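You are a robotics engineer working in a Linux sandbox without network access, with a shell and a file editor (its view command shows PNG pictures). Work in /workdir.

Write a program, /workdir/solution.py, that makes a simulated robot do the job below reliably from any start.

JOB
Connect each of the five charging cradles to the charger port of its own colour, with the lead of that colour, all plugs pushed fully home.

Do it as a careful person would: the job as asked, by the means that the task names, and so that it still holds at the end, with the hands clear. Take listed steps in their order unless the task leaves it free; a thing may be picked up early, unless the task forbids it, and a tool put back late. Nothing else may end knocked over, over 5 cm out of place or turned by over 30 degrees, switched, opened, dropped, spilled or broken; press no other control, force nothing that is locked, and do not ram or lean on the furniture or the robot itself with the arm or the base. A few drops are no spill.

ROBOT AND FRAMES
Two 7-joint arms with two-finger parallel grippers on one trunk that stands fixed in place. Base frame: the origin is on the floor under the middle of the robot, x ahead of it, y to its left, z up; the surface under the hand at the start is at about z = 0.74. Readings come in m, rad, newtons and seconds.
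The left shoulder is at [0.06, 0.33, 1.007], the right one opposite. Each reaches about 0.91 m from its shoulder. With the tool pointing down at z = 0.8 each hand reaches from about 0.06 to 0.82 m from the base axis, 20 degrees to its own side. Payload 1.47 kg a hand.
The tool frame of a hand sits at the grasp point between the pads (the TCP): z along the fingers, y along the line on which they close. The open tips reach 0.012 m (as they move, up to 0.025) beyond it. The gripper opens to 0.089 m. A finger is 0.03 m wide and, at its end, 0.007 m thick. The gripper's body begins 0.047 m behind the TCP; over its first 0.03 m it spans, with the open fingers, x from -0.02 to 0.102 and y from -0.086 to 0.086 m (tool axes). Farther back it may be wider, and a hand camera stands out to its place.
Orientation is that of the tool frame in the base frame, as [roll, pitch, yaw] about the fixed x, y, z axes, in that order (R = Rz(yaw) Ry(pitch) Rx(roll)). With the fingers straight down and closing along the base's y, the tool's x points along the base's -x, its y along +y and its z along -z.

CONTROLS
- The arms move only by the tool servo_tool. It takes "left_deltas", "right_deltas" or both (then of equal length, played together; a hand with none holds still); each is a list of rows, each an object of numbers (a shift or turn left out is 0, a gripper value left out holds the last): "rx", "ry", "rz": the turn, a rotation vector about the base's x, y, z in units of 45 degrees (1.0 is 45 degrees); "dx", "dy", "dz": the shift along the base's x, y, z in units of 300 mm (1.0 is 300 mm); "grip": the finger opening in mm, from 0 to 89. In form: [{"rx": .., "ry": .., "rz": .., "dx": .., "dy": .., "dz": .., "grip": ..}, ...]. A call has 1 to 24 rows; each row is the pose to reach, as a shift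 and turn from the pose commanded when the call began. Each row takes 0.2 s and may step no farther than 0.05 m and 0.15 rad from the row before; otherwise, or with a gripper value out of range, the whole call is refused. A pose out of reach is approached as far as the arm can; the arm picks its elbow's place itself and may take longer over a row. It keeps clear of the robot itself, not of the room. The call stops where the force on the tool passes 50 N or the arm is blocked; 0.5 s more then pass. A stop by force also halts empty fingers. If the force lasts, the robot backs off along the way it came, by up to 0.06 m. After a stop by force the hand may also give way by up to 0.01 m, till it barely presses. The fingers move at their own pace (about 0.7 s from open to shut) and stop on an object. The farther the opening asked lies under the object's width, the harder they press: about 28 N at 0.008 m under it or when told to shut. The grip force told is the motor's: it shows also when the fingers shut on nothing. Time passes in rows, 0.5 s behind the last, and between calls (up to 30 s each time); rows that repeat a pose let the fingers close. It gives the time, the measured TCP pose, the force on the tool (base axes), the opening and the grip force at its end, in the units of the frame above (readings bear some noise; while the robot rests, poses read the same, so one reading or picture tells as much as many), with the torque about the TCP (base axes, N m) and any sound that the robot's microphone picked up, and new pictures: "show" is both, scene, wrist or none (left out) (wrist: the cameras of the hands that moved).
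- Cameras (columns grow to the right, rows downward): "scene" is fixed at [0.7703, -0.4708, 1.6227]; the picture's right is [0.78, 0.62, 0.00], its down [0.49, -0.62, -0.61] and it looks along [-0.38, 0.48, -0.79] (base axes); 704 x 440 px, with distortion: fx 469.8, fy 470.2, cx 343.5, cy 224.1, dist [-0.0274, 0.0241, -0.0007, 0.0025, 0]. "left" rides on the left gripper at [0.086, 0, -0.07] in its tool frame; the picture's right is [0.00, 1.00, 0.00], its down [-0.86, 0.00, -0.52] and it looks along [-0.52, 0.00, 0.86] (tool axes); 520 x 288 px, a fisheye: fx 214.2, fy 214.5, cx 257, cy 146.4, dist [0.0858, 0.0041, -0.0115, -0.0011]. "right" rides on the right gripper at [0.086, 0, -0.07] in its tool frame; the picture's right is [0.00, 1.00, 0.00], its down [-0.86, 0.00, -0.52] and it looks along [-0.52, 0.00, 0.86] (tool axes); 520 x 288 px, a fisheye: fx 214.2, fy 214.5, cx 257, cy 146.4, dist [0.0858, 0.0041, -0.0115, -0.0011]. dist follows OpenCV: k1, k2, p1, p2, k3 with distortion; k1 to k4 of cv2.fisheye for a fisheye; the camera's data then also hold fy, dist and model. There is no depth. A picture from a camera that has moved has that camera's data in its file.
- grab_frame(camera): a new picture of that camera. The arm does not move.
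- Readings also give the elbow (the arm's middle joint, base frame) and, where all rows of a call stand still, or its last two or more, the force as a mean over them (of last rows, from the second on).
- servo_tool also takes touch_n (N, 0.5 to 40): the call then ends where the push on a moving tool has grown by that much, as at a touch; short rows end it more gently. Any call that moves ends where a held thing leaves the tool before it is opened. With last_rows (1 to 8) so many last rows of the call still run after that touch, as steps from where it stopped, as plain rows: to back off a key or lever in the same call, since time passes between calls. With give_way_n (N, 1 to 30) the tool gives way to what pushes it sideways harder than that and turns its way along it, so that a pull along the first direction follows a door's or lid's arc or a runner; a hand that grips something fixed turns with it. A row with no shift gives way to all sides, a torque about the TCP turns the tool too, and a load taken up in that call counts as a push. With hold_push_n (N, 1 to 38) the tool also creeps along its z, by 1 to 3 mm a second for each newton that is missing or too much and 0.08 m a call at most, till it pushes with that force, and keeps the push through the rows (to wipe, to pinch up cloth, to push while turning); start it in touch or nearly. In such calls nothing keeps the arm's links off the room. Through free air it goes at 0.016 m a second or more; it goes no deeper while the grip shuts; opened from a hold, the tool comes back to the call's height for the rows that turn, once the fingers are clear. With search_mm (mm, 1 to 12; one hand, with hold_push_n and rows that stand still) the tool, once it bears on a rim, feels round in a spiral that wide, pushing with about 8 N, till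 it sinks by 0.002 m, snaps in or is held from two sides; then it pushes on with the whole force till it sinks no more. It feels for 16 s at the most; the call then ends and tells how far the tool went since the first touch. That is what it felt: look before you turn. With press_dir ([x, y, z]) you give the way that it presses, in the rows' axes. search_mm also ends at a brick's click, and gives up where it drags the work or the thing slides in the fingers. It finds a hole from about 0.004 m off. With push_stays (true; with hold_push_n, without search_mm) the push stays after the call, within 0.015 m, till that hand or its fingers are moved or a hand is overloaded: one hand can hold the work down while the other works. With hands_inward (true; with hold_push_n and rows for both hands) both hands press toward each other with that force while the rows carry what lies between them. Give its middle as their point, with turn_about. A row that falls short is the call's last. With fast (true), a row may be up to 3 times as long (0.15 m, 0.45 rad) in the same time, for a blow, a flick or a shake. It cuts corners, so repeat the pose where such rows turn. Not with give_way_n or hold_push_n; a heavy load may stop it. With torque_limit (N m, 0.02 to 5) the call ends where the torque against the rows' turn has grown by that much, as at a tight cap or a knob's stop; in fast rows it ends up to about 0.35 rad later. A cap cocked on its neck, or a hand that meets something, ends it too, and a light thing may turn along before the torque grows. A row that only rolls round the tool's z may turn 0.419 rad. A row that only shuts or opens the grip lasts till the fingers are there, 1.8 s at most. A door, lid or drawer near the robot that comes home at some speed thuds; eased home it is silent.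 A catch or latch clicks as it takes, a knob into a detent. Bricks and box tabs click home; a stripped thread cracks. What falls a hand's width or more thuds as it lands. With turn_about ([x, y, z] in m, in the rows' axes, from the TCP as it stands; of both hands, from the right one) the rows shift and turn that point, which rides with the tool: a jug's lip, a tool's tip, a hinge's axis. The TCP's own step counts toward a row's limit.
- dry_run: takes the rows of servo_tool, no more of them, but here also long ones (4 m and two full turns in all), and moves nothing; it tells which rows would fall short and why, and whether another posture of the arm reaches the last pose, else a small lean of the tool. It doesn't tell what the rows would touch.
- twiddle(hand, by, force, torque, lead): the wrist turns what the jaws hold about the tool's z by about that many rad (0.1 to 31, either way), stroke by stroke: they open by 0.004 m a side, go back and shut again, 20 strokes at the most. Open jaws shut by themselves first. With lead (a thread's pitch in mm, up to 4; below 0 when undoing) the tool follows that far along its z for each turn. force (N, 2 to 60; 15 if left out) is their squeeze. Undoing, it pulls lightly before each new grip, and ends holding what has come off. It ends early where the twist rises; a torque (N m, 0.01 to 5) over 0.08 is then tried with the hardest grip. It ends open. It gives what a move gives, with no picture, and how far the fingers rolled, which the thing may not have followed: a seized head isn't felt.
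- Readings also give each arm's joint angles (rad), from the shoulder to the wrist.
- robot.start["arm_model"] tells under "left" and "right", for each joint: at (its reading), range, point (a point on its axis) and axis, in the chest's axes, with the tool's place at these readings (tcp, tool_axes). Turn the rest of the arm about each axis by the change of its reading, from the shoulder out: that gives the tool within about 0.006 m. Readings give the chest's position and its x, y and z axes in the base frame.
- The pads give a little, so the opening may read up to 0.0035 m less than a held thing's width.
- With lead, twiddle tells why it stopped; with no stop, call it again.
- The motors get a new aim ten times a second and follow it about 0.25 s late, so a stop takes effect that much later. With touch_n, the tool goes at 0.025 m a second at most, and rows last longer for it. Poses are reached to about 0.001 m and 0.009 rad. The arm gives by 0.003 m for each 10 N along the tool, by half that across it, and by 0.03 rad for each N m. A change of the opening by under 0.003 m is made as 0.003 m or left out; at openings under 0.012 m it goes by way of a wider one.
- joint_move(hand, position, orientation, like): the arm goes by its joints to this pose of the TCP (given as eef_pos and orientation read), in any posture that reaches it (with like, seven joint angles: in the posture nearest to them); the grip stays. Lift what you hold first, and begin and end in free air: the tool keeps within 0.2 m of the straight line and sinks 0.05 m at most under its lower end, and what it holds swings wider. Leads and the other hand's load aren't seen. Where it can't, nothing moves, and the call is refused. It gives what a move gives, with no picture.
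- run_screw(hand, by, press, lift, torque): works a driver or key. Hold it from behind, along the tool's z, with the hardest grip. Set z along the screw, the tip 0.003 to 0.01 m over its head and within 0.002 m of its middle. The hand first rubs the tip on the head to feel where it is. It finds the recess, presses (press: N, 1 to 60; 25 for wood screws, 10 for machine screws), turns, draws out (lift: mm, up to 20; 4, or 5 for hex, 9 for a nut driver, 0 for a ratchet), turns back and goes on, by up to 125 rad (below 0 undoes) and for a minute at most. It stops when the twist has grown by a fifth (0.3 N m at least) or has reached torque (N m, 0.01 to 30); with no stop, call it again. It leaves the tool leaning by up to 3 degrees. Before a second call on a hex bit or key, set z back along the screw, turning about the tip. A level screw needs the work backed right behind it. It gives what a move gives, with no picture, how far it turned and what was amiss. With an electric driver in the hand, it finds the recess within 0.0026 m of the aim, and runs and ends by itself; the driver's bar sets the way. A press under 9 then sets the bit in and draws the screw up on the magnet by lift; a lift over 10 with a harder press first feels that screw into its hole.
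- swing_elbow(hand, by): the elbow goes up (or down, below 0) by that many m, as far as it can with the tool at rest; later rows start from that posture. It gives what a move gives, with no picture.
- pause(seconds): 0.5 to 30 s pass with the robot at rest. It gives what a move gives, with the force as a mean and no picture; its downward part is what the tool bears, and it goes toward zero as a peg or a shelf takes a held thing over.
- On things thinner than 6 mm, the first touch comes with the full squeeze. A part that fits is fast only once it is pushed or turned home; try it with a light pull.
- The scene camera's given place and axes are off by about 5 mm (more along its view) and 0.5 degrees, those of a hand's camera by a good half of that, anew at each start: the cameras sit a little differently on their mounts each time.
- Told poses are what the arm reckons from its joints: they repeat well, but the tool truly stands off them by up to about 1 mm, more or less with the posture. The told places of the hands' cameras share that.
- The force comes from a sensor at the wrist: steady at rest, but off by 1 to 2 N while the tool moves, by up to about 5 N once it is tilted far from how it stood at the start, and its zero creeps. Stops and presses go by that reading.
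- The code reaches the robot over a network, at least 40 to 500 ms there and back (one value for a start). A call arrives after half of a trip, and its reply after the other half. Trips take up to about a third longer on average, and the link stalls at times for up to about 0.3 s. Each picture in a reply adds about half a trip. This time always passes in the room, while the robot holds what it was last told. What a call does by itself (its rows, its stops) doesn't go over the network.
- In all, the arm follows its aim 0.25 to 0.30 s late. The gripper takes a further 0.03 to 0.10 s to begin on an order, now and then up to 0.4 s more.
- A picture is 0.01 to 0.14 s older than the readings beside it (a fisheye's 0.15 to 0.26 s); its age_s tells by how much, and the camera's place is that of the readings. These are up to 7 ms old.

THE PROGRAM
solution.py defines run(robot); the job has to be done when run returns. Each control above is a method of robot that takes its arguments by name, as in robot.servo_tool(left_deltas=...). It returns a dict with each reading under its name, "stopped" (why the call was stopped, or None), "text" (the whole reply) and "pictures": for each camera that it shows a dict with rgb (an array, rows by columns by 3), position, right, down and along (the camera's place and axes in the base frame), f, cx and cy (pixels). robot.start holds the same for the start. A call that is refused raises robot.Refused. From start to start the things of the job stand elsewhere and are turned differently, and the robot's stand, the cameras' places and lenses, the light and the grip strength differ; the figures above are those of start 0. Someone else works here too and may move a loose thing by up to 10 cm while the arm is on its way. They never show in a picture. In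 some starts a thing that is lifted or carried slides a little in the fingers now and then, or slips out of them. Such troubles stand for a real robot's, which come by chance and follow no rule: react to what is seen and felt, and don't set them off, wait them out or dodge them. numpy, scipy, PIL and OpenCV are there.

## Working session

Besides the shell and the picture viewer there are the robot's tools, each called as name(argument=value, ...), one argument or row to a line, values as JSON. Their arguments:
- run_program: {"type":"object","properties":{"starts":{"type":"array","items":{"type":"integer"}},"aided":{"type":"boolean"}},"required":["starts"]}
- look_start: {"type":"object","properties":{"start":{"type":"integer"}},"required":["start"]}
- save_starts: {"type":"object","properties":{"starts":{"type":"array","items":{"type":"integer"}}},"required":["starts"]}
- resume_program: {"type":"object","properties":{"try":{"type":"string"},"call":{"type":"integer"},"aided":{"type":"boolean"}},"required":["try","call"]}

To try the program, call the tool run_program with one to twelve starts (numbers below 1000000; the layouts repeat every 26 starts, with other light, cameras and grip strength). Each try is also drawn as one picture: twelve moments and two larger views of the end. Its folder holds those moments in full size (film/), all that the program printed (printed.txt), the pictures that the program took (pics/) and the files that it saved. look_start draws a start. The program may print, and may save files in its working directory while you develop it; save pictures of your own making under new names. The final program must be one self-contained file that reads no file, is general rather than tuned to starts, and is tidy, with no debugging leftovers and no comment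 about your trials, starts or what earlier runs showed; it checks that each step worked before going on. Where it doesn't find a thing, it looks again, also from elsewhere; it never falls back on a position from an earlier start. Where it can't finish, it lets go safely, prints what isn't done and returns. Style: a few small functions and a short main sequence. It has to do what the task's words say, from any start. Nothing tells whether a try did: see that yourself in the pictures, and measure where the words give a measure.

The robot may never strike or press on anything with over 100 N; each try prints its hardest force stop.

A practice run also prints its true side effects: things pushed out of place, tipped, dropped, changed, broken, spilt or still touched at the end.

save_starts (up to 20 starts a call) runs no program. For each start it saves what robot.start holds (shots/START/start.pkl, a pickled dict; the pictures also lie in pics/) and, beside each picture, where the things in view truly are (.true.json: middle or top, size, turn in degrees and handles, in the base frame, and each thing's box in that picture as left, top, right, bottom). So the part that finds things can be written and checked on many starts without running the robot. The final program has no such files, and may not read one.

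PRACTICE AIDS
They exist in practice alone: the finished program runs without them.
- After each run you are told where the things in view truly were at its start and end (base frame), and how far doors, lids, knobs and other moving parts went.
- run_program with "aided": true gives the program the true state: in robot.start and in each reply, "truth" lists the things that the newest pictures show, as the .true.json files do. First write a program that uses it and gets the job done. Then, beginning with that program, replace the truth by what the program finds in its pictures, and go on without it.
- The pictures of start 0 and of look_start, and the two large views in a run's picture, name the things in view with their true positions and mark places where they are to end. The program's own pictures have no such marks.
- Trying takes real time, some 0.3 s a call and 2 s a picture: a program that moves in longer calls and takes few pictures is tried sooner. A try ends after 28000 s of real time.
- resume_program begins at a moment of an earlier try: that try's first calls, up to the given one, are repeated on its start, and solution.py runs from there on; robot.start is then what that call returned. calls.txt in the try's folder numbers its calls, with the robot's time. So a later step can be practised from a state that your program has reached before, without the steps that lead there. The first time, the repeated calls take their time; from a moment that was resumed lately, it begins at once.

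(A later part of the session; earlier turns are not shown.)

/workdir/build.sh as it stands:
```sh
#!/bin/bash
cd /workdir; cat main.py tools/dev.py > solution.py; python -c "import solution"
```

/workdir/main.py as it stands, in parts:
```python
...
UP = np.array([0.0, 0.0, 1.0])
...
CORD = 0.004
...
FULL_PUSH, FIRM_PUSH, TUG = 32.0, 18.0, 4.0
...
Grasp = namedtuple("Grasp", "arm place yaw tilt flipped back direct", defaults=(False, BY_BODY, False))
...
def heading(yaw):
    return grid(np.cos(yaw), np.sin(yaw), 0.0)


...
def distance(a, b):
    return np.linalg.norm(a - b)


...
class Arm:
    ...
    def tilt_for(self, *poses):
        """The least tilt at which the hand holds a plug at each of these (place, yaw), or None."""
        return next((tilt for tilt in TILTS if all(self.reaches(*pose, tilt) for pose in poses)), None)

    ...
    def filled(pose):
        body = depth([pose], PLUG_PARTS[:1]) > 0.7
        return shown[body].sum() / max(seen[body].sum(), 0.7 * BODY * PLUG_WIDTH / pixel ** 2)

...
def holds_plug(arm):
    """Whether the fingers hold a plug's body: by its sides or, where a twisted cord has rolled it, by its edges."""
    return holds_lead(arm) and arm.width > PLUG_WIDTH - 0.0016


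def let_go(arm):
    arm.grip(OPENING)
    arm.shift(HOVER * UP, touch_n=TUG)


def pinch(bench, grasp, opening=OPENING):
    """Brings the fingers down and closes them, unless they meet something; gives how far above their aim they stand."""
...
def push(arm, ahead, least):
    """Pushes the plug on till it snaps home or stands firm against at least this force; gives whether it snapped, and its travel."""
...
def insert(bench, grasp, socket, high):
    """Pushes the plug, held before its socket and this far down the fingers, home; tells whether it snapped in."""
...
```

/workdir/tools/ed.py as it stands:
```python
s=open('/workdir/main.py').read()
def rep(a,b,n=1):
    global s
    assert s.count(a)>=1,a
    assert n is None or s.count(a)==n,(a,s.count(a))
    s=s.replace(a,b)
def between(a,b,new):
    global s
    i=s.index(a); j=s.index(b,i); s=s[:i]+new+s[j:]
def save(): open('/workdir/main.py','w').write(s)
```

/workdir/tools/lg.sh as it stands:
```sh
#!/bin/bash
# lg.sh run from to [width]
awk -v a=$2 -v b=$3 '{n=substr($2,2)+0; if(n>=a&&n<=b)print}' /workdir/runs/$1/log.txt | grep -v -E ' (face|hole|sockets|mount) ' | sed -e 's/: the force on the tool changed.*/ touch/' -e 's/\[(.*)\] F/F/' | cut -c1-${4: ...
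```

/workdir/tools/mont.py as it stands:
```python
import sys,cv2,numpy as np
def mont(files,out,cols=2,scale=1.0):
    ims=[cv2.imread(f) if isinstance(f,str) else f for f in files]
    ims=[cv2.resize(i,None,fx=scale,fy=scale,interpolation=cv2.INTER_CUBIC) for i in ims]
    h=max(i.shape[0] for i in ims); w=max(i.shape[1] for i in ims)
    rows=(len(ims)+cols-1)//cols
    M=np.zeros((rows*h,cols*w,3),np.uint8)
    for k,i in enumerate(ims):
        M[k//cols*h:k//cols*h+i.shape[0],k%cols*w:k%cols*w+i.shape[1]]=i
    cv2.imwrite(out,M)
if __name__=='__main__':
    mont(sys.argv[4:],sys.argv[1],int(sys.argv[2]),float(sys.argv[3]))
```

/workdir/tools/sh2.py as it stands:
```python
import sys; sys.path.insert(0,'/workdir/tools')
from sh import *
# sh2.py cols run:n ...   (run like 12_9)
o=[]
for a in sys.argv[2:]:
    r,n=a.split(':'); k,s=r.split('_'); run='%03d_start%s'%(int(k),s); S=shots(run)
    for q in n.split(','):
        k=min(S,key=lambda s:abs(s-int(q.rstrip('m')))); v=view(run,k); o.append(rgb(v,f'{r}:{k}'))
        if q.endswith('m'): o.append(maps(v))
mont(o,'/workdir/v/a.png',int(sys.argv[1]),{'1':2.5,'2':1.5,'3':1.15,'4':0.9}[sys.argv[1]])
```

resume_program(
  try="021_start64",
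  call=501,
  aided=true,
)

```text
start 64: the program ran to its end; ended at 3507 s after 1949 calls; force stops 0; side effects: none; picture: runs/022_start64/film.png
truly, at the start (base frame, m): red lead middle [0.416, 0.158, 0.744]; red plug middle [0.527, 0.191, 0.746], turned -97.0 degrees; red plug middle [0.549, 0.144, 0.746], turned -87.0 degrees; blue lead middle [0.445, -0.223, 0.742]; blue plug middle [0.566, -0.256, 0.746], turned -117.0 degrees; blue plug middle [0.544, -0.299, 0.746], turned -118.0 degrees; green lead middle [0.402, 0.13, 0.743]; green plug middle [0.525, 0.103, 0.746], turned -116.0 degrees; green plug middle [0.504, 0.058, 0.746], turned -106.0 degrees; yellow lead middle [0.455, 0.289, 0.742]; yellow plug middle [0.541, 0.38, 0.746], turned -55.0 degrees; yellow plug middle [0.569, 0.341, 0.746], turned -55.0 degrees; black lead middle [0.341, -0.152, 0.743]; black plug middle [0.467, -0.101, 0.746], turned -74.0 degrees; black plug middle [0.448, -0.131, 0.746], turned -62.0 degrees; candle lighter middle [0.706, -0.16, 0.832], turned -90.0 degrees
truly, at the end (base frame, m): red lead middle [0.548, 0.185, 0.76]; red plug middle [0.6, 0.35, 0.776], turned -90.0 degrees; red plug middle [0.6, 0.036, 0.776], turned -83.0 degrees; blue lead middle [0.512, 0.122, 0.767]; blue plug middle [0.6, -0.036, 0.776], turned -90.0 degrees; blue plug middle [0.6, 0.255, 0.776], turned -90.0 degrees; green lead middle [0.563, 0.091, 0.765]; green plug middle [0.6, -0.072, 0.776], turned -90.0 degrees; green plug middle [0.6, 0.16, 0.776], turned 71.0 degrees; yellow lead middle [0.492, -0.046, 0.756]; yellow plug middle [0.6, 0.072, 0.775], turned -90.0 degrees; yellow plug middle [0.6, -0.16, 0.776], turned -90.0 degrees; black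 lead middle [0.497, -0.128, 0.757]; black plug middle [0.6, 0.0, 0.776], turned -89.0 degrees; black plug middle [0.6, -0.255, 0.776], turned -90.0 degrees; milk whisk middle [0.706, 0.35, 0.828], turned -90.0 degrees
clock 3506 wall 2146 calls 1949
```

```bash
cd /workdir; python tools/res.py 022; grep -E "MOVE green|pick 20.* w 0.01[5-7]|push|CHECK|heard" runs/022_start64/log.txt | sed -e 's/\[(.*)\] F/F/' | cut -c1-175 | head -60
```

```text
022_64 ok |  gC6:(w17)S gP45:S yC83:L bC107:L yP131:S yC167:uuS bP211:S bC249:h98(w2)DL bC272:S.......(w0)..=9uu gC478:i0(w3) gC520:i0h58(w13)!dL gC555:i0 gC584:i0h62(w14)!dL gC620:i0h42(w14)L gC659:i0 gC689:i0h132(w14)!dL gC727:i0(w20) gC765:i0 gC794:i0h66(w3)!dL<pop> gC816:h42(w7)D!c!cL..[3]..[7].(w0)..=9 gC1011:h52(w6)!dL<pop> gC1037:i0..(w0)[3].(w0).(w0)[3][4]=7 gX1188:h66(w3)DL gX1214:L gX1238:h54(w13)L gX1255:h42(w14)L gX1271:h64(w3)DL<pop> gX1300:L..(w0)(w0).(w0).(w0)..=6 bX1455:(w20) bX1474:h56(w3)DL rP1506:S gX1540:L bP1565:S gP1600:uuS gC1644:(w20) gC1665:xxxxxxxxL gC1765:S..........=10
 808.1 #6 MOVE green cradle (0.4772 0.0249 -40d q0.82) [ 0.394 -0.032  0.776] True None
 823.7 #17 pick 20 left tilt 0.0 yaw -41.0 flip False off [ 0.5 -0.2  0.5] w 0.0166 F [ 0.6 -0.1  0.4] | INHAND [-0.6  1.1  2.5] dyaw 0 tilt 90 [0.4778 0.0265 0.749 ]
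 850.6 #35 push True 9.8 F [-17.4   3.9   7.1] end [0.5934 0.1591 0.7973]
 863.2 #45 MOVE green port (0.4983 -0.0028 -91d q0.97) [ 0.414 -0.072  0.776] True None
 902.8 #73 push True 9.7 F [-15.2  -4.3   5.5] end [ 0.5925 -0.0717  0.7997]
1054.5 #157 push True 10.0 F [-17.1   7.1   5.8] end [0.5906 0.0714 0.7995]
1132.5 #201 push True 9.8 F [-17.2  -2.3   7.4] end [ 0.5921 -0.1598  0.7985]
1194.1 #240 push True 9.4 F [-11.4  -2.5   4.3] end [ 0.592  -0.0359  0.7995]
1290.8 #300 push True 9.6 F [-18.    2.9   7.7] end [0.592  0.254  0.7989]
1475.0 #446 CHECK 9
1520.2 #478 MOVE green cradle (0.5936 0.1702 -9d q0.67) [0.414 0.16  0.776] True None
1581.7 #520 MOVE green cradle (0.5936 0.1720 -9d q0.67) [0.414 0.16  0.776] True None
1633.2 #555 MOVE green cradle (0.5936 0.1217 -34d q0.61) [0.414 0.16  0.776] True None
1669.3 #584 MOVE green cradle (0.5936 0.1419 -34d q0.47) [0.414 0.16  0.776] True None
1721.7 #620 MOVE green cradle (0.5936 0.1909 0d q0.41) [0.414 0.16  0.776] True None
1780.7 #659 MOVE green cradle (0.6347 -0.0611 -7d q0.56) [0.414 0.16  0.776] True None
1820.5 #689 MOVE green cradle (0.5520 0.0668 -70d q0.41) [0.414 0.16  0.776] True None
1873.1 #727 MOVE green cradle (0.5936 0.1891 0d q0.45) [0.414 0.16  0.776] True None
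1920.7 #765 MOVE green cradle (0.5936 0.1893 0d q0.43) [0.414 0.16  0.776] True None
1958.1 #794 MOVE green cradle (0.5310 0.1214 -113d q0.38) [0.414 0.16  0.776] True None
1986.3 #811    heard: pop
1990.2 #816 MOVE green cradle (0.5769 0.2200 41d q0.97) [0.414 0.16  0.776] True None
2228.3 #1005 CHECK 9
2235.2 #1011 MOVE green cradle (0.5623 0.2025 37d q0.95) [0.414 0.16  0.776] True None
2274.2 #1032    heard: pop, pop
2279.4 #1037 MOVE green cradle (0.5825 0.2855 -87d q0.80) [0.414 0.16  0.776] True None
2451.4 #1176 CHECK 7
2468.6 #1188 MOVE green X (0.6475 0.1588 33d q0.71) [0.637 0.152 0.746] False red
2507.5 #1214 MOVE green X (0.4883 0.1849 -17d q0.97) [0.477 0.188 0.746] False red
2545.8 #1238 MOVE green X (0.5985 0.1059 39d q0.76) [0.589 0.098 0.746] False red
2567.6 #1255 MOVE green X (0.5991 0.1056 39d q0.76) [0.59  0.098 0.746] False red
2587.6 #1271 MOVE green X (0.5991 0.1062 39d q0.76) [0.59  0.099 0.746] False red
2619.2 #1295    heard: pop
2624.8 #1300 MOVE green X (0.5273 0.0868 19d q0.96) [0.516 0.083 0.746] False red
2818.9 #1448 CHECK 6
2938.8 #1531 push True 9.2 F [-18.    6.7   6.2] end [0.5909 0.0353 0.7992]
2951.0 #1540 MOVE green X (0.4722 0.1009 -77d q0.96) [0.469 0.113 0.746] False blue
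3033.1 #1591 push True 8.8 F [-17.8  -5.8   4.8] end [ 0.5936 -0.0356  0.7993]
3044.6 #1600 MOVE green port (0.4103 -0.0442 -47d q0.93) [0.394 0.12  0.776] True None
3098.8 #1634 push True 9.6 F [-15.4  -4.    5.9] end [ 0.5927 -0.0718  0.7992]
3111.5 #1644 MOVE green cradle (0.4556 0.2036 -58d q0.86) [0.414 0.16  0.776] True None
3138.6 #1665 MOVE green cradle (0.4599 0.2042 -58d q0.93) [0.414 0.16  0.776] True None
3170.8 #1684 push False 0.5 F [-12.4   1.9   2.4] end [0.5879 0.1581 0.7977]
3180.4 #1692 push False 0.4 F [-13.1   2.5   2.5] end [0.586  0.158  0.7931]
3189.7 #1700 push False 0.4 F [-13.1   3.    2.4] end [0.5876 0.1581 0.7997]
3198.7 #1708 push False 0.7 F [-13.9   2.2   3.6] end [0.5878 0.1582 0.7952]
3211.5 #1720 push False 0.5 F [-14.    2.9   3.4] end [0.5878 0.1607 0.7972]
3224.5 #1732 push False 0.5 F [-13.4   3.    2.9] end [0.5879 0.1556 0.7978]
3233.8 #1740 push False 0.4 F [-11.9   1.8   3. ] end [0.5867 0.1583 0.7951]
3244.6 #1750 push False 0.3 F [-12.4   2.7   3.7] end [0.5875 0.1579 0.7929]
3273.5 #1765 MOVE green cradle (0.3879 0.1387 -60d q0.91) [0.414 0.16  0.776] True None
3315.8 #1792 push True 9.4 F [-17.2   4.5   5.7] end [0.5929 0.1594 0.7993]
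3503.9 #1947 CHECK 10
```

View /workdir/runs/022_start64/film.png

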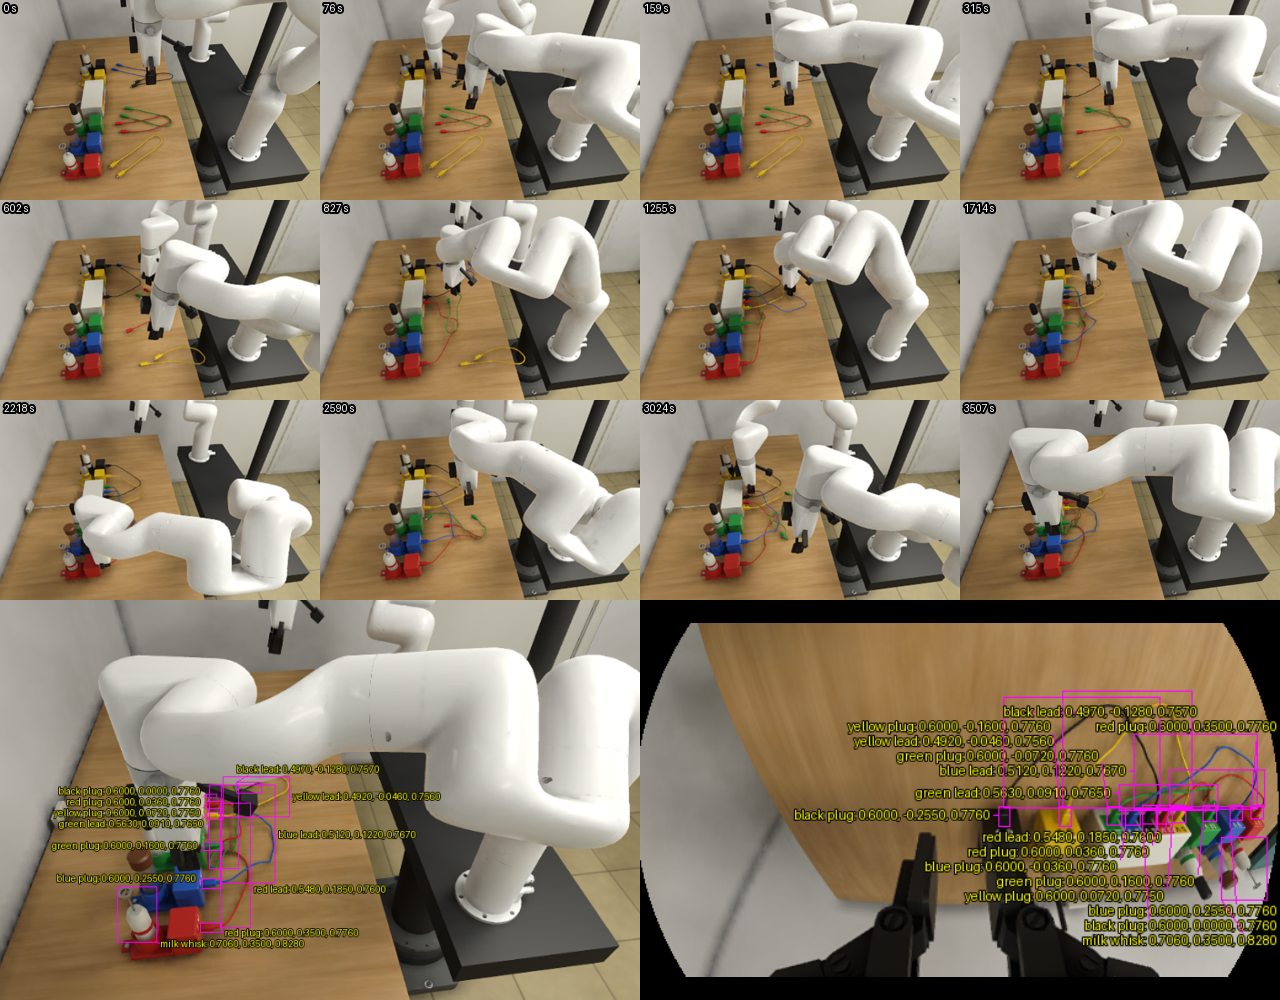

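```bash
cd /workdir; tools/lg.sh 022_start64 17 45 260; tools/lg.sh 022_start64 385 500 260;  python tools/sh2.py 2 22_64:448,465,486,530
```

```text
 823.7 #17 pick 20 left tilt 0.0 yaw -41.0 flip False off [ 0.5 -0.2  0.5] w 0.0166 F [ 0.6 -0.1  0.4] | INHAND [-0.6  1.1  2.5] dyaw 0 tilt 90 [0.4778 0.0265 0.749 ]
 833.6 #20 carry True [0.5368 0.1595 0.8444] w 0.0166 F [ 0.6 -0.4  0.1] | INHAND [-0.9  0.6  1.9] dyaw 1 tilt 90 [0.556  0.1602 0.823 ]
 842.4 #28 aim ('green', 'cradle') 0 0 0 | INHAND [-0.1  0.6  2.5] dyaw 1 tilt 90 [0.595  0.1602 0.776 ]
 850.6 #35 push True 9.8 F [-17.4   3.9   7.1] end [0.5934 0.1591 0.7973]
 863.2 #45 plugs green ['(0.4983 -0.0028 -91d q0.97)'] | TRUE (0.4998 -0.0030 0.746 -91d t90) (0.6130 0.1600 0.776 0d t90)
 863.2 #45 plugs blue ['(0.3710 -0.3058 -80d q0.95)', '(0.5534 -0.3038 -27d q0.93)'] | TRUE (0.3705 -0.3068 0.746 -79d t88) (0.5546 -0.3039 0.746 -27d t90)
 863.2 #45 plugs yellow ['(0.4676 0.3548 6d q0.84)', '(0.4107 0.3366 31d q0.75)'] | TRUE (0.4700 0.3547 0.746 3d t90) (0.4124 0.3373 0.746 29d t90)
 863.2 #45 joints [-1.6  0.6  2.1  2.3 -0.5  1.2 -2.4] [-1.5  0.6  2.1  2.3 -0.6  1.2 -2.3]
 863.2 #45 effort {'green': 2.0, 'blue': 11.4, 'yellow': 11.4}
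 863.2 #45 MOVE green port (0.4983 -0.0028 -91d q0.97) [ 0.414 -0.072  0.776] True None
1404.4 #392 pick 20 left tilt 0.0 yaw 0.0 flip False off [-0.4  0.1 -0.4] w 0.0125 F [-0.8 -0.8  0.2] | INHAND [3.  0.8 0.4] dyaw 1 tilt 90 [0.613  0.0362 0.776 ]
1408.6 #396 press False 0.5 F [-18.8   7.2   7.6] end [0.5904 0.0354 0.7992]
1420.3 #405 pick 20 left tilt 0.0 yaw 0.0 flip False off [-0.1  0.  -0.5] w 0.0122 F [-0.2  0.   0.2] | INHAND [2.8 0.8 0.5] dyaw 1 tilt 90 [0.613  0.0722 0.776 ]
1424.4 #409 press False 0.5 F [-20.5   6.6   8.1] end [0.5909 0.0712 0.7992]
1437.8 #418 pick 20 left tilt 0.0 yaw 0.0 flip False off [ 0.4 -0.1  6.2] w 0.0 F [-5.5  2.6 11.4] | INHAND [ 0.7  2.3 -7.1] dyaw 5 tilt 94 [0.612  0.1611 0.775 ]
1450.4 #426 pick 20 left tilt 0.0 yaw 0.0 flip False off [-1.6  0.5 -0.5] w 0.0122 F [-0.5 -1.9  0.1] | INHAND [3.7 0.4 0.5] dyaw 0 tilt 90 [0.613 0.255 0.776]
1454.5 #430 press False 0.5 F [-20.9   2.8   9.4] end [0.5897 0.2545 0.7991]
1465.7 #439 pick 20 left tilt 0.0 yaw 0.0 flip False off [-0.5  0.  -0.5] w 0.0122 F [-0.1 -1.5  0. ] | INHAND [2.6 0.8 0.4] dyaw -0 tilt 90 [0.613 0.35  0.776]
1469.8 #443 press False 0.5 F [-21.9   1.3   9.2] end [0.591  0.3492 0.7991]
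1475.0 #446 CHECK 9
1485.4 #453 unwind left [-0.475, -0.386, 0.719, 2.316, 0.271, 1.141, -3.049] [-1.588, 0.696, 2.094, 2.133, -0.592, 1.428, -2.428]
1495.3 #459 unwind right [0.339, -0.248, 0.065, 2.288, 0.016, 1.1, -2.742] [-1.588, 0.695, 2.096, 2.128, -0.588, 1.433, -2.428]
1520.2 #478 plugs green ['(0.5936 0.1702 -9d q0.67)', '(0.5936 0.1527 -17d q0.66)', '(0.5936 0.1264 -26d q0.61)', '(0.5493 0.0915 -80d q0.50)', '(0.5639 -0.0244 -89d q0.48)', '(0.5936 0.1922 0d q0.46)', '(0.5892 -0.0671 161d q0.44)', '(0.5561 0.0352 104d q0.39
1520.2 #478 joints [-1.7  0.9  2.1  2.5 -0.8  1.3 -2.3] [-1.6  0.8  2.1  2.4 -0.7  1.3 -2.2]
1520.2 #478 effort {'green': 2.0}
1520.2 #478 MOVE green cradle (0.5936 0.1702 -9d q0.67) [0.414 0.16  0.776] True None
1524.3 #481 inspect left ['(0.5351 0.1502 92d q0.62)'] | TRUE (0.6130 -0.0722 0.776 -1d t90) (0.6120 0.1605 0.775 2d t93)
1533.1 #485 inspect left [] | TRUE (0.6130 -0.0722 0.776 -1d t90) (0.6120 0.1605 0.775 2d t93)
1533.1 #485 crossed 0.03 [0.303 0.092] [(0.02, 0.4), (0.074, 0.43), (0.072, 0.43)] 62
1544.1 #492 pick 20 left tilt 0.0 yaw 92.0 flip False off [-0.4 -0.2  1.2] w 0.0032 F [-1.7 -0.2  4.3] | INHAND [  7.4 -77.6  27.8] dyaw -90 tilt 93 [0.612  0.1605 0.775 ]Traceback (most recent call last):
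  File "/workdir/tools/sh2.py", line 8, in <module>
    k=min(S,key=lambda s:abs(s-int(q.rstrip('m')))); v=view(run,k); o.append(rgb(v,f'{r}:{k}'))
                                                       ~~~~^^^^^^^
  File "/workdir/tools/sh.py", line 11, in view
    rb=Fake(); rb.start=pickle.load(open(run+'/start.pkl','rb')); _c[run]={h:m.Arm(rb,h).camera for h in ('left','right')}
                                                                             ~~~~~^^^^^^
  File "/workdir/main.py", line 244, in __init__
    self.camera = Camera(robot.start["pictures"][name], self.position, self.rotation)
                         ~~~~~~~~~~~~~~~~~~~~~~~^^^^^^
KeyError: 'left'
```

View /workdir/v/a.png

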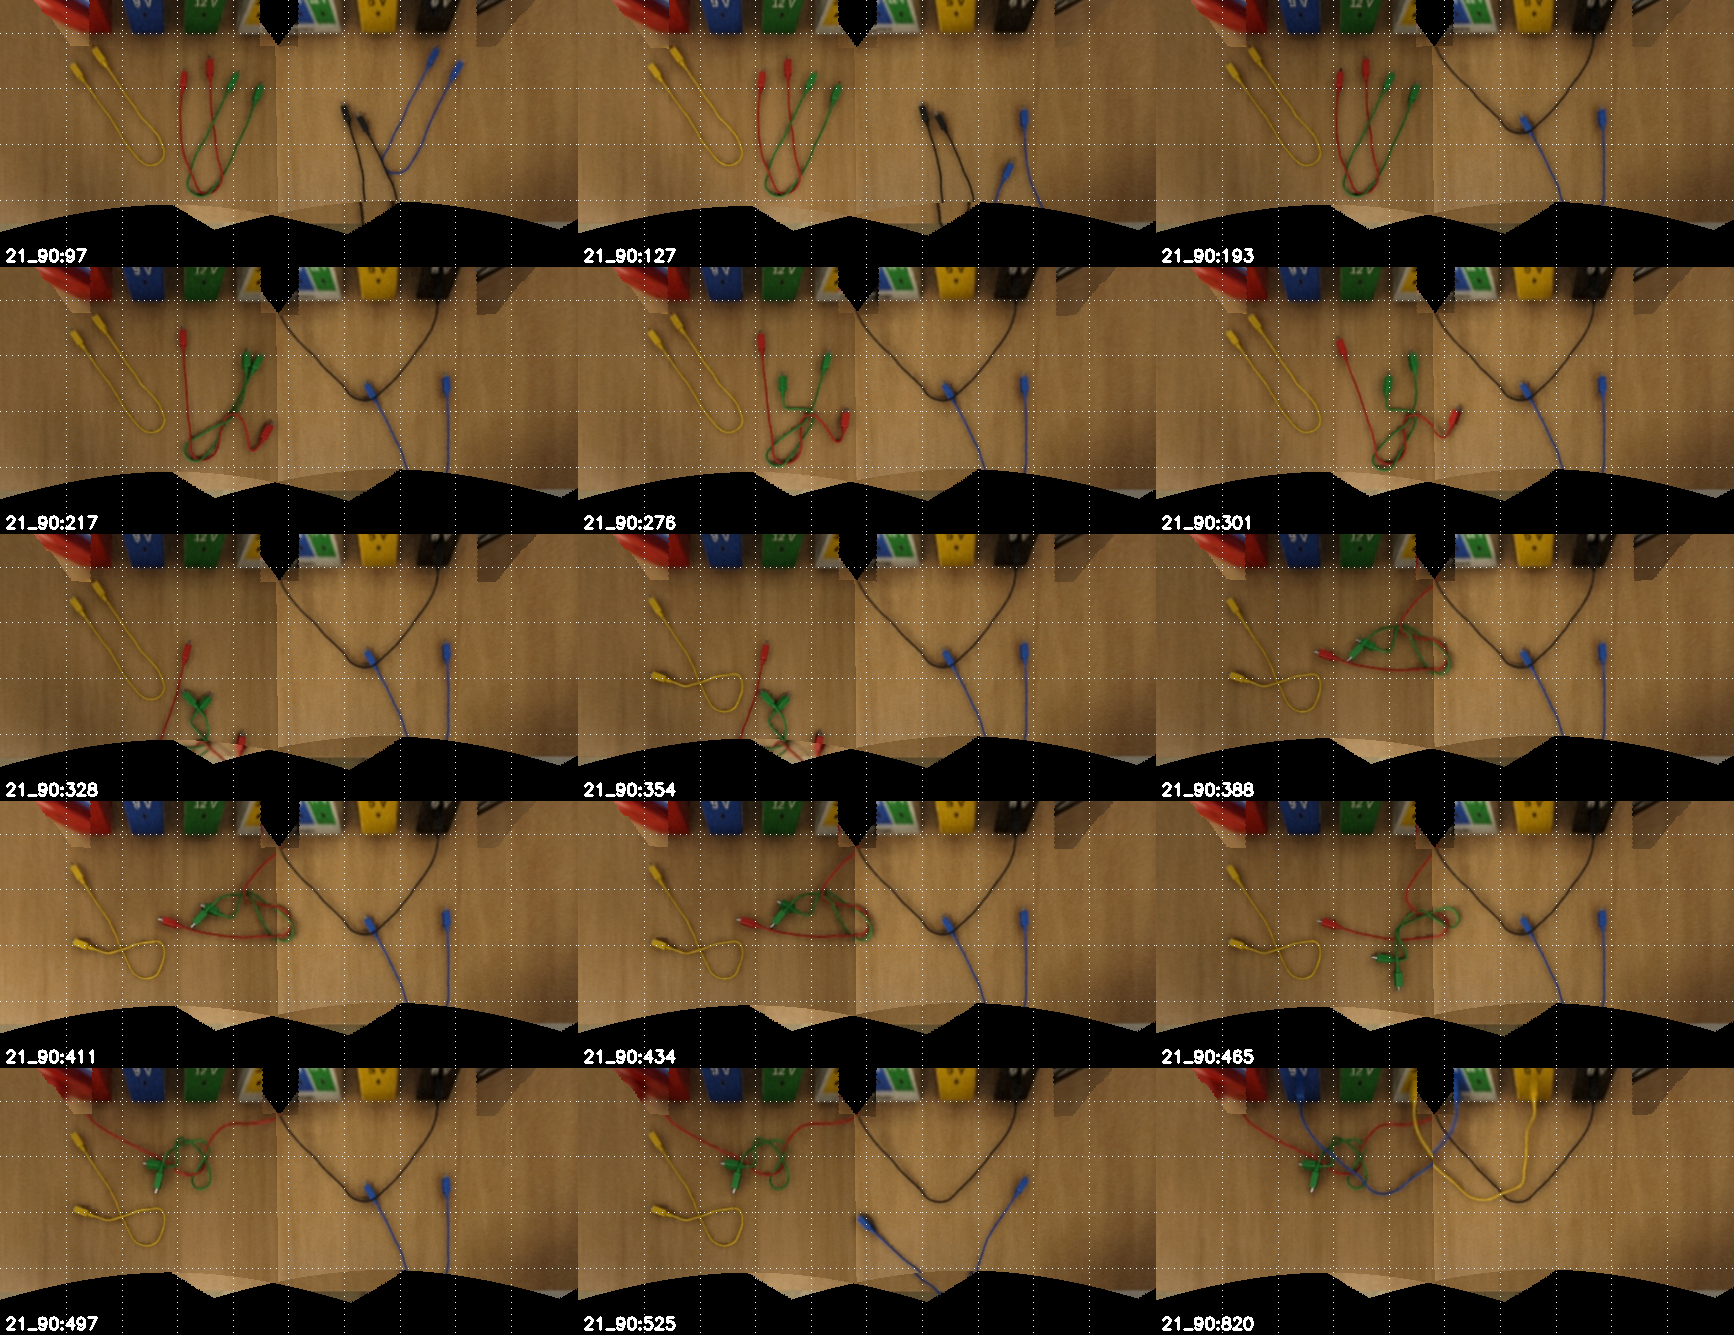

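```bash
cd /workdir; tools/lg.sh 022_start64 1665 1700 200 | grep -E "pick|aim|inspect|crossed|carry"; tools/lg.sh 021_start90 582 625 200| grep -E "pick|aim|inspect|crossed|carry";  tools/lg.sh 021_start60 655 735 200| grep -E "pick|aim|inspect|crossed|carry"; tools/lg.sh 021_start54 317 370 200| grep -E "pick|aim|inspect|crossed|carry"; cat tools/sh.py | head -30
```

```text
3142.7 #1668 inspect left ['(0.4614 0.2059 -53d q0.93)'] | TRUE (0.6130 -0.0720 0.776 0d t90) (0.4479 0.2269 0.746 123d t90)
3142.7 #1668 crossed 0 [0.081 0.   ] [(0.02, 0.0), (0.042, 0.02), (-0.018, 0.72)] 3
3153.1 #1675 pick 20 left tilt 0.0 yaw -52.0 flip False off [-0.  -0.  -0.7] w 0.0125 F [-0.8 -1.   0. ] | INHAND [-29.9   1.    5.7] dyaw -180 tilt 110 [0.444  0.2302 0.751 ]
3161.8 #1678 carry True [0.537  0.1595 0.8443] w 0.0122 F [-1.  -0.9 -0.5] | INHAND [-29.    0.5   6. ] dyaw -180 tilt 110 [0.528 0.16  0.827]
3166.0 #1681 aim ('green', 'cradle') 0 0 0 | INHAND [-29.1   1.    6.4] dyaw -180 tilt 110 [0.565 0.16  0.781]
3175.1 #1689 aim ('green', 'cradle') 0 0 0.2 | INHAND [-29.5   0.6   7.9] dyaw -179 tilt 122 [0.566  0.1598 0.778 ]
3184.9 #1697 aim ('green', 'cradle') 0 0.0022 0 | INHAND [-28.3   0.2   6. ] dyaw 180 tilt 110 [0.566 0.159 0.783]
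1074.2 #590 inspect right ['(0.4141 0.0390 -73d q0.89)'] | TRUE (0.6130 0.0720 0.776 0d t90) (0.4141 0.0404 0.752 -76d t63)
1074.2 #590 crossed 0 [0.    0.013] [(0.02, 0.0), (0.042, 0.02), (0.044, 0.02)] 50
1095.3 #603 pick 20 right tilt 0.0 yaw -73.0 flip False off [ 0.4 -0.5  0. ] w 0.012 F [0.1 0.1 0.6] | INHAND [-2.2 -0.   6. ] dyaw -0 tilt 63 [0.4138 0.0406 0.752 ]
1110.4 #606 carry True [ 0.5402 -0.1605  0.844 ] w 0.012 F [ 0.1  0.8 -0.2] | INHAND [-2.  -0.5  6.2] dyaw 0 tilt 62 [ 0.558 -0.161  0.827]
1117.2 #611 aim ('yellow', 'cradle') 0 0 0 | INHAND [-2.   0.4  6.1] dyaw -0 tilt 63 [ 0.596 -0.161  0.782]
1127.5 #619 aim ('yellow', 'cradle') 0 0 0.2 | INHAND [-4.   0.9  8.7] dyaw -0 tilt 74 [ 0.595 -0.16   0.779]
1392.4 #658 inspect right ['(0.5276 -0.1104 -2d q0.91)'] | TRUE (0.5142 -0.0960 0.748 89d t99) (0.7130 0.0720 0.776 0d t90)
1392.4 #658 crossed 0 [0. 0.] [(0.02, 0.0), (0.058, 0.33), (0.042, 0.36)] 66
1411.3 #670 pick 20 right tilt 0.0 yaw -2.0 flip False off [ 0.7 -0.6 -0.6] w 0.012 F [ 0.1 -0.1  1.1] | INHAND [-14.4  13.4   2.5] dyaw 87 tilt 99 [ 0.5144 -0.0971  0.748 ]
1422.8 #673 carry True [ 0.6401 -0.1612  0.8444] w 0.012 F [0.  0.  0.6] | INHAND [-14.3  13.2   2.9] dyaw 91 tilt 99 [ 0.6458 -0.148   0.824 ]
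1433.8 #680 aim ('yellow', 'cradle') 0 0 0 | INHAND [-14.9  13.9   2.6] dyaw 90 tilt 99 [ 0.683 -0.147  0.778]
1446.2 #688 aim ('yellow', 'cradle') 0 0 0.2 | INHAND [-15.2  14.1   5.3] dyaw 90 tilt 111 [ 0.683 -0.147  0.775]
1458.6 #696 aim ('yellow', 'cradle') 0 0.0022 0 | INHAND [-14.2  13.7   2.5] dyaw 88 tilt 100 [ 0.6835 -0.147   0.78  ]
1470.9 #704 aim ('yellow', 'cradle') 0 -0.0022 0 | INHAND [-14.3  14.    3. ] dyaw 88 tilt 99 [ 0.6835 -0.147   0.776 ]
1507.3 #727 aim ('yellow', 'cradle') 0.0028 0 0 | INHAND [-19.9  14.    1. ] dyaw 94 tilt 96 [ 0.6781 -0.144   0.777 ]
 457.5 #320 inspect right ['(0.6087 -0.2308 -79d q0.96)'] | TRUE (0.6222 0.0714 0.746 20d t90) (0.6073 -0.2318 0.747 -80d t84)
 457.5 #320 crossed 0 [0.    0.136] [(0.02, 0.0), (0.042, 0.22), (0.044, 0.23)] 41
 466.3 #327 pick 20 right tilt 6.0 yaw -79.0 flip False off [-0.5 -0.2 -0.9] w 0.012 F [0.1 0.3 0.3] | INHAND [ 0.5 -0.8  1.8] dyaw -0 tilt 84 [ 0.6075 -0.2318  0.747 ]
 479.6 #331 carry True [ 0.6389 -0.0195  0.8448] w 0.012 F [-0.2  0.1 -0.1] | INHAND [-1.3 -1.6  1.9] dyaw -1 tilt 83 [ 0.66   -0.0215  0.822 ]
 483.7 #334 aim ('green', 'port') 0 0 0 | INHAND [-1.2 -1.5  1.6] dyaw -0 tilt 84 [ 0.698  -0.0212  0.777 ]
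 500.3 #351 aim ('green', 'port') 0 0 0.2 | INHAND [ 2.7 -2.4  0.4] dyaw -1 tilt 106 [ 0.702  -0.0225  0.772 ]
 509.8 #360 aim ('green', 'port') 0 0.0022 0 | INHAND [ 2.1 -1.6 -1.2] dyaw -0 tilt 93 [ 0.701  -0.0212  0.776 ]
import sys,pickle,glob; sys.path.insert(0,'/workdir'); sys.path.insert(0,'/workdir/tools')
import main as m, numpy as np, cv2
from mont import mont
m.log=lambda *a,**k:None
np.set_printoptions(suppress=True,linewidth=200,legacy='1.25')
class Fake: pass
_c={}
def view(run,n):
    run=glob.glob(f'/workdir/runs/{run}')[0]
    if run not in _c:
        rb=Fake(); rb.start=pickle.load(open(run+'/start.pkl','rb')); _c[run]={h:m.Arm(rb,h).camera for h in ('left','right')}
    name,pl,ax,sh,tr=pickle.load(open(f'{run}/shot{n:04d}.pkl','rb'))
    cam=_c[run][name]; cam.place,cam.axes=pl,ax
    v=m.View(cam,m.Shot(*sh[:3],np.float32(sh[3]))); v.truth=tr; v.name=name; v.shot=sh; return v
def shots(run): return sorted(int(f[-8:-4]) for f in glob.glob(f'/workdir/runs/{run}/shot*.pkl'))
def rgb(v,n=''):
    i=v.rgb[:,:,::-1].astype(np.uint8).copy(); cv2.putText(i,f'{n} {v.name[0]}',(5,280),0,0.6,(255,255,255),2); return i
def maps(v): return np.clip(np.stack([v.colours[c] for c in m.COLOURS],-1)@np.array([[0,0,255],[0,255,0],[255,60,0],[0,255,255],[255,255,255.]]),0,255).astype(np.uint8)
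if __name__=='__main__':
    run=sys.argv[1]; mode=sys.argv[2]; S=shots(run); o=[]
    for a in sys.argv[3:]:
        n=min(S,key=lambda s:abs(s-int(a))); v=view(run,n); o.append(rgb(v,n))
        if 'm' in mode: o.append(maps(v))
    mont(o,'/workdir/v/a.png',int(mode[0]),{'2':1.5,'3':1.15,'4':0.9}[mode[0]])
```

```bash
cd /workdir; python - <<'E'
import sys; sys.path.insert(0,'tools')
from ed import *
between('''    for socket in sorted(bench.sockets, key=lambda name: bench.sockets[name][1]):
        grasps''','''    bench.checked = True''','''    for socket in sorted(bench.sockets, key=lambda name: bench.sockets[name][1]):
        arm = min((arm for arm in bench.arms if socket in arm.sockets), default=None,
                  key=lambda arm: distance(arm.shoulder, arm.sockets[socket]))
        if arm is not None:
            place = arm.sockets[socket] - 0.001 * heading(bench.yaw) - 0.003 * UP
            high = pinch(bench, Grasp(arm, place, bench.yaw, arm.tilt_for((arm.sockets[socket], bench.yaw))))
            if holds_plug(arm):
                push(arm, heading(bench.yaw), FIRM_PUSH)
                bench.filled.add(socket)
            elif arm.shut and arm.width < CORD and high < CORD:
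                bench.filled.discard(socket)
            let_go(arm)
''')
save()
E
./build.sh; ls runs | awk -F'_start' '{l=$2%26; last[l]=$1} END{for(i=0;i<26;i++) printf "%d:%s ", i,last[i]; print ""}'
```

```text
0:021 1:021 2:021 3:018 4:018 5:021 6:018 7:018 8:021 9:018 10:021 11:021 12:022 13:018 14:014 15:021 16:021 17:015 18:015 19:015 20:015 21:015 22:015 23:015 24:015 25:015 
```

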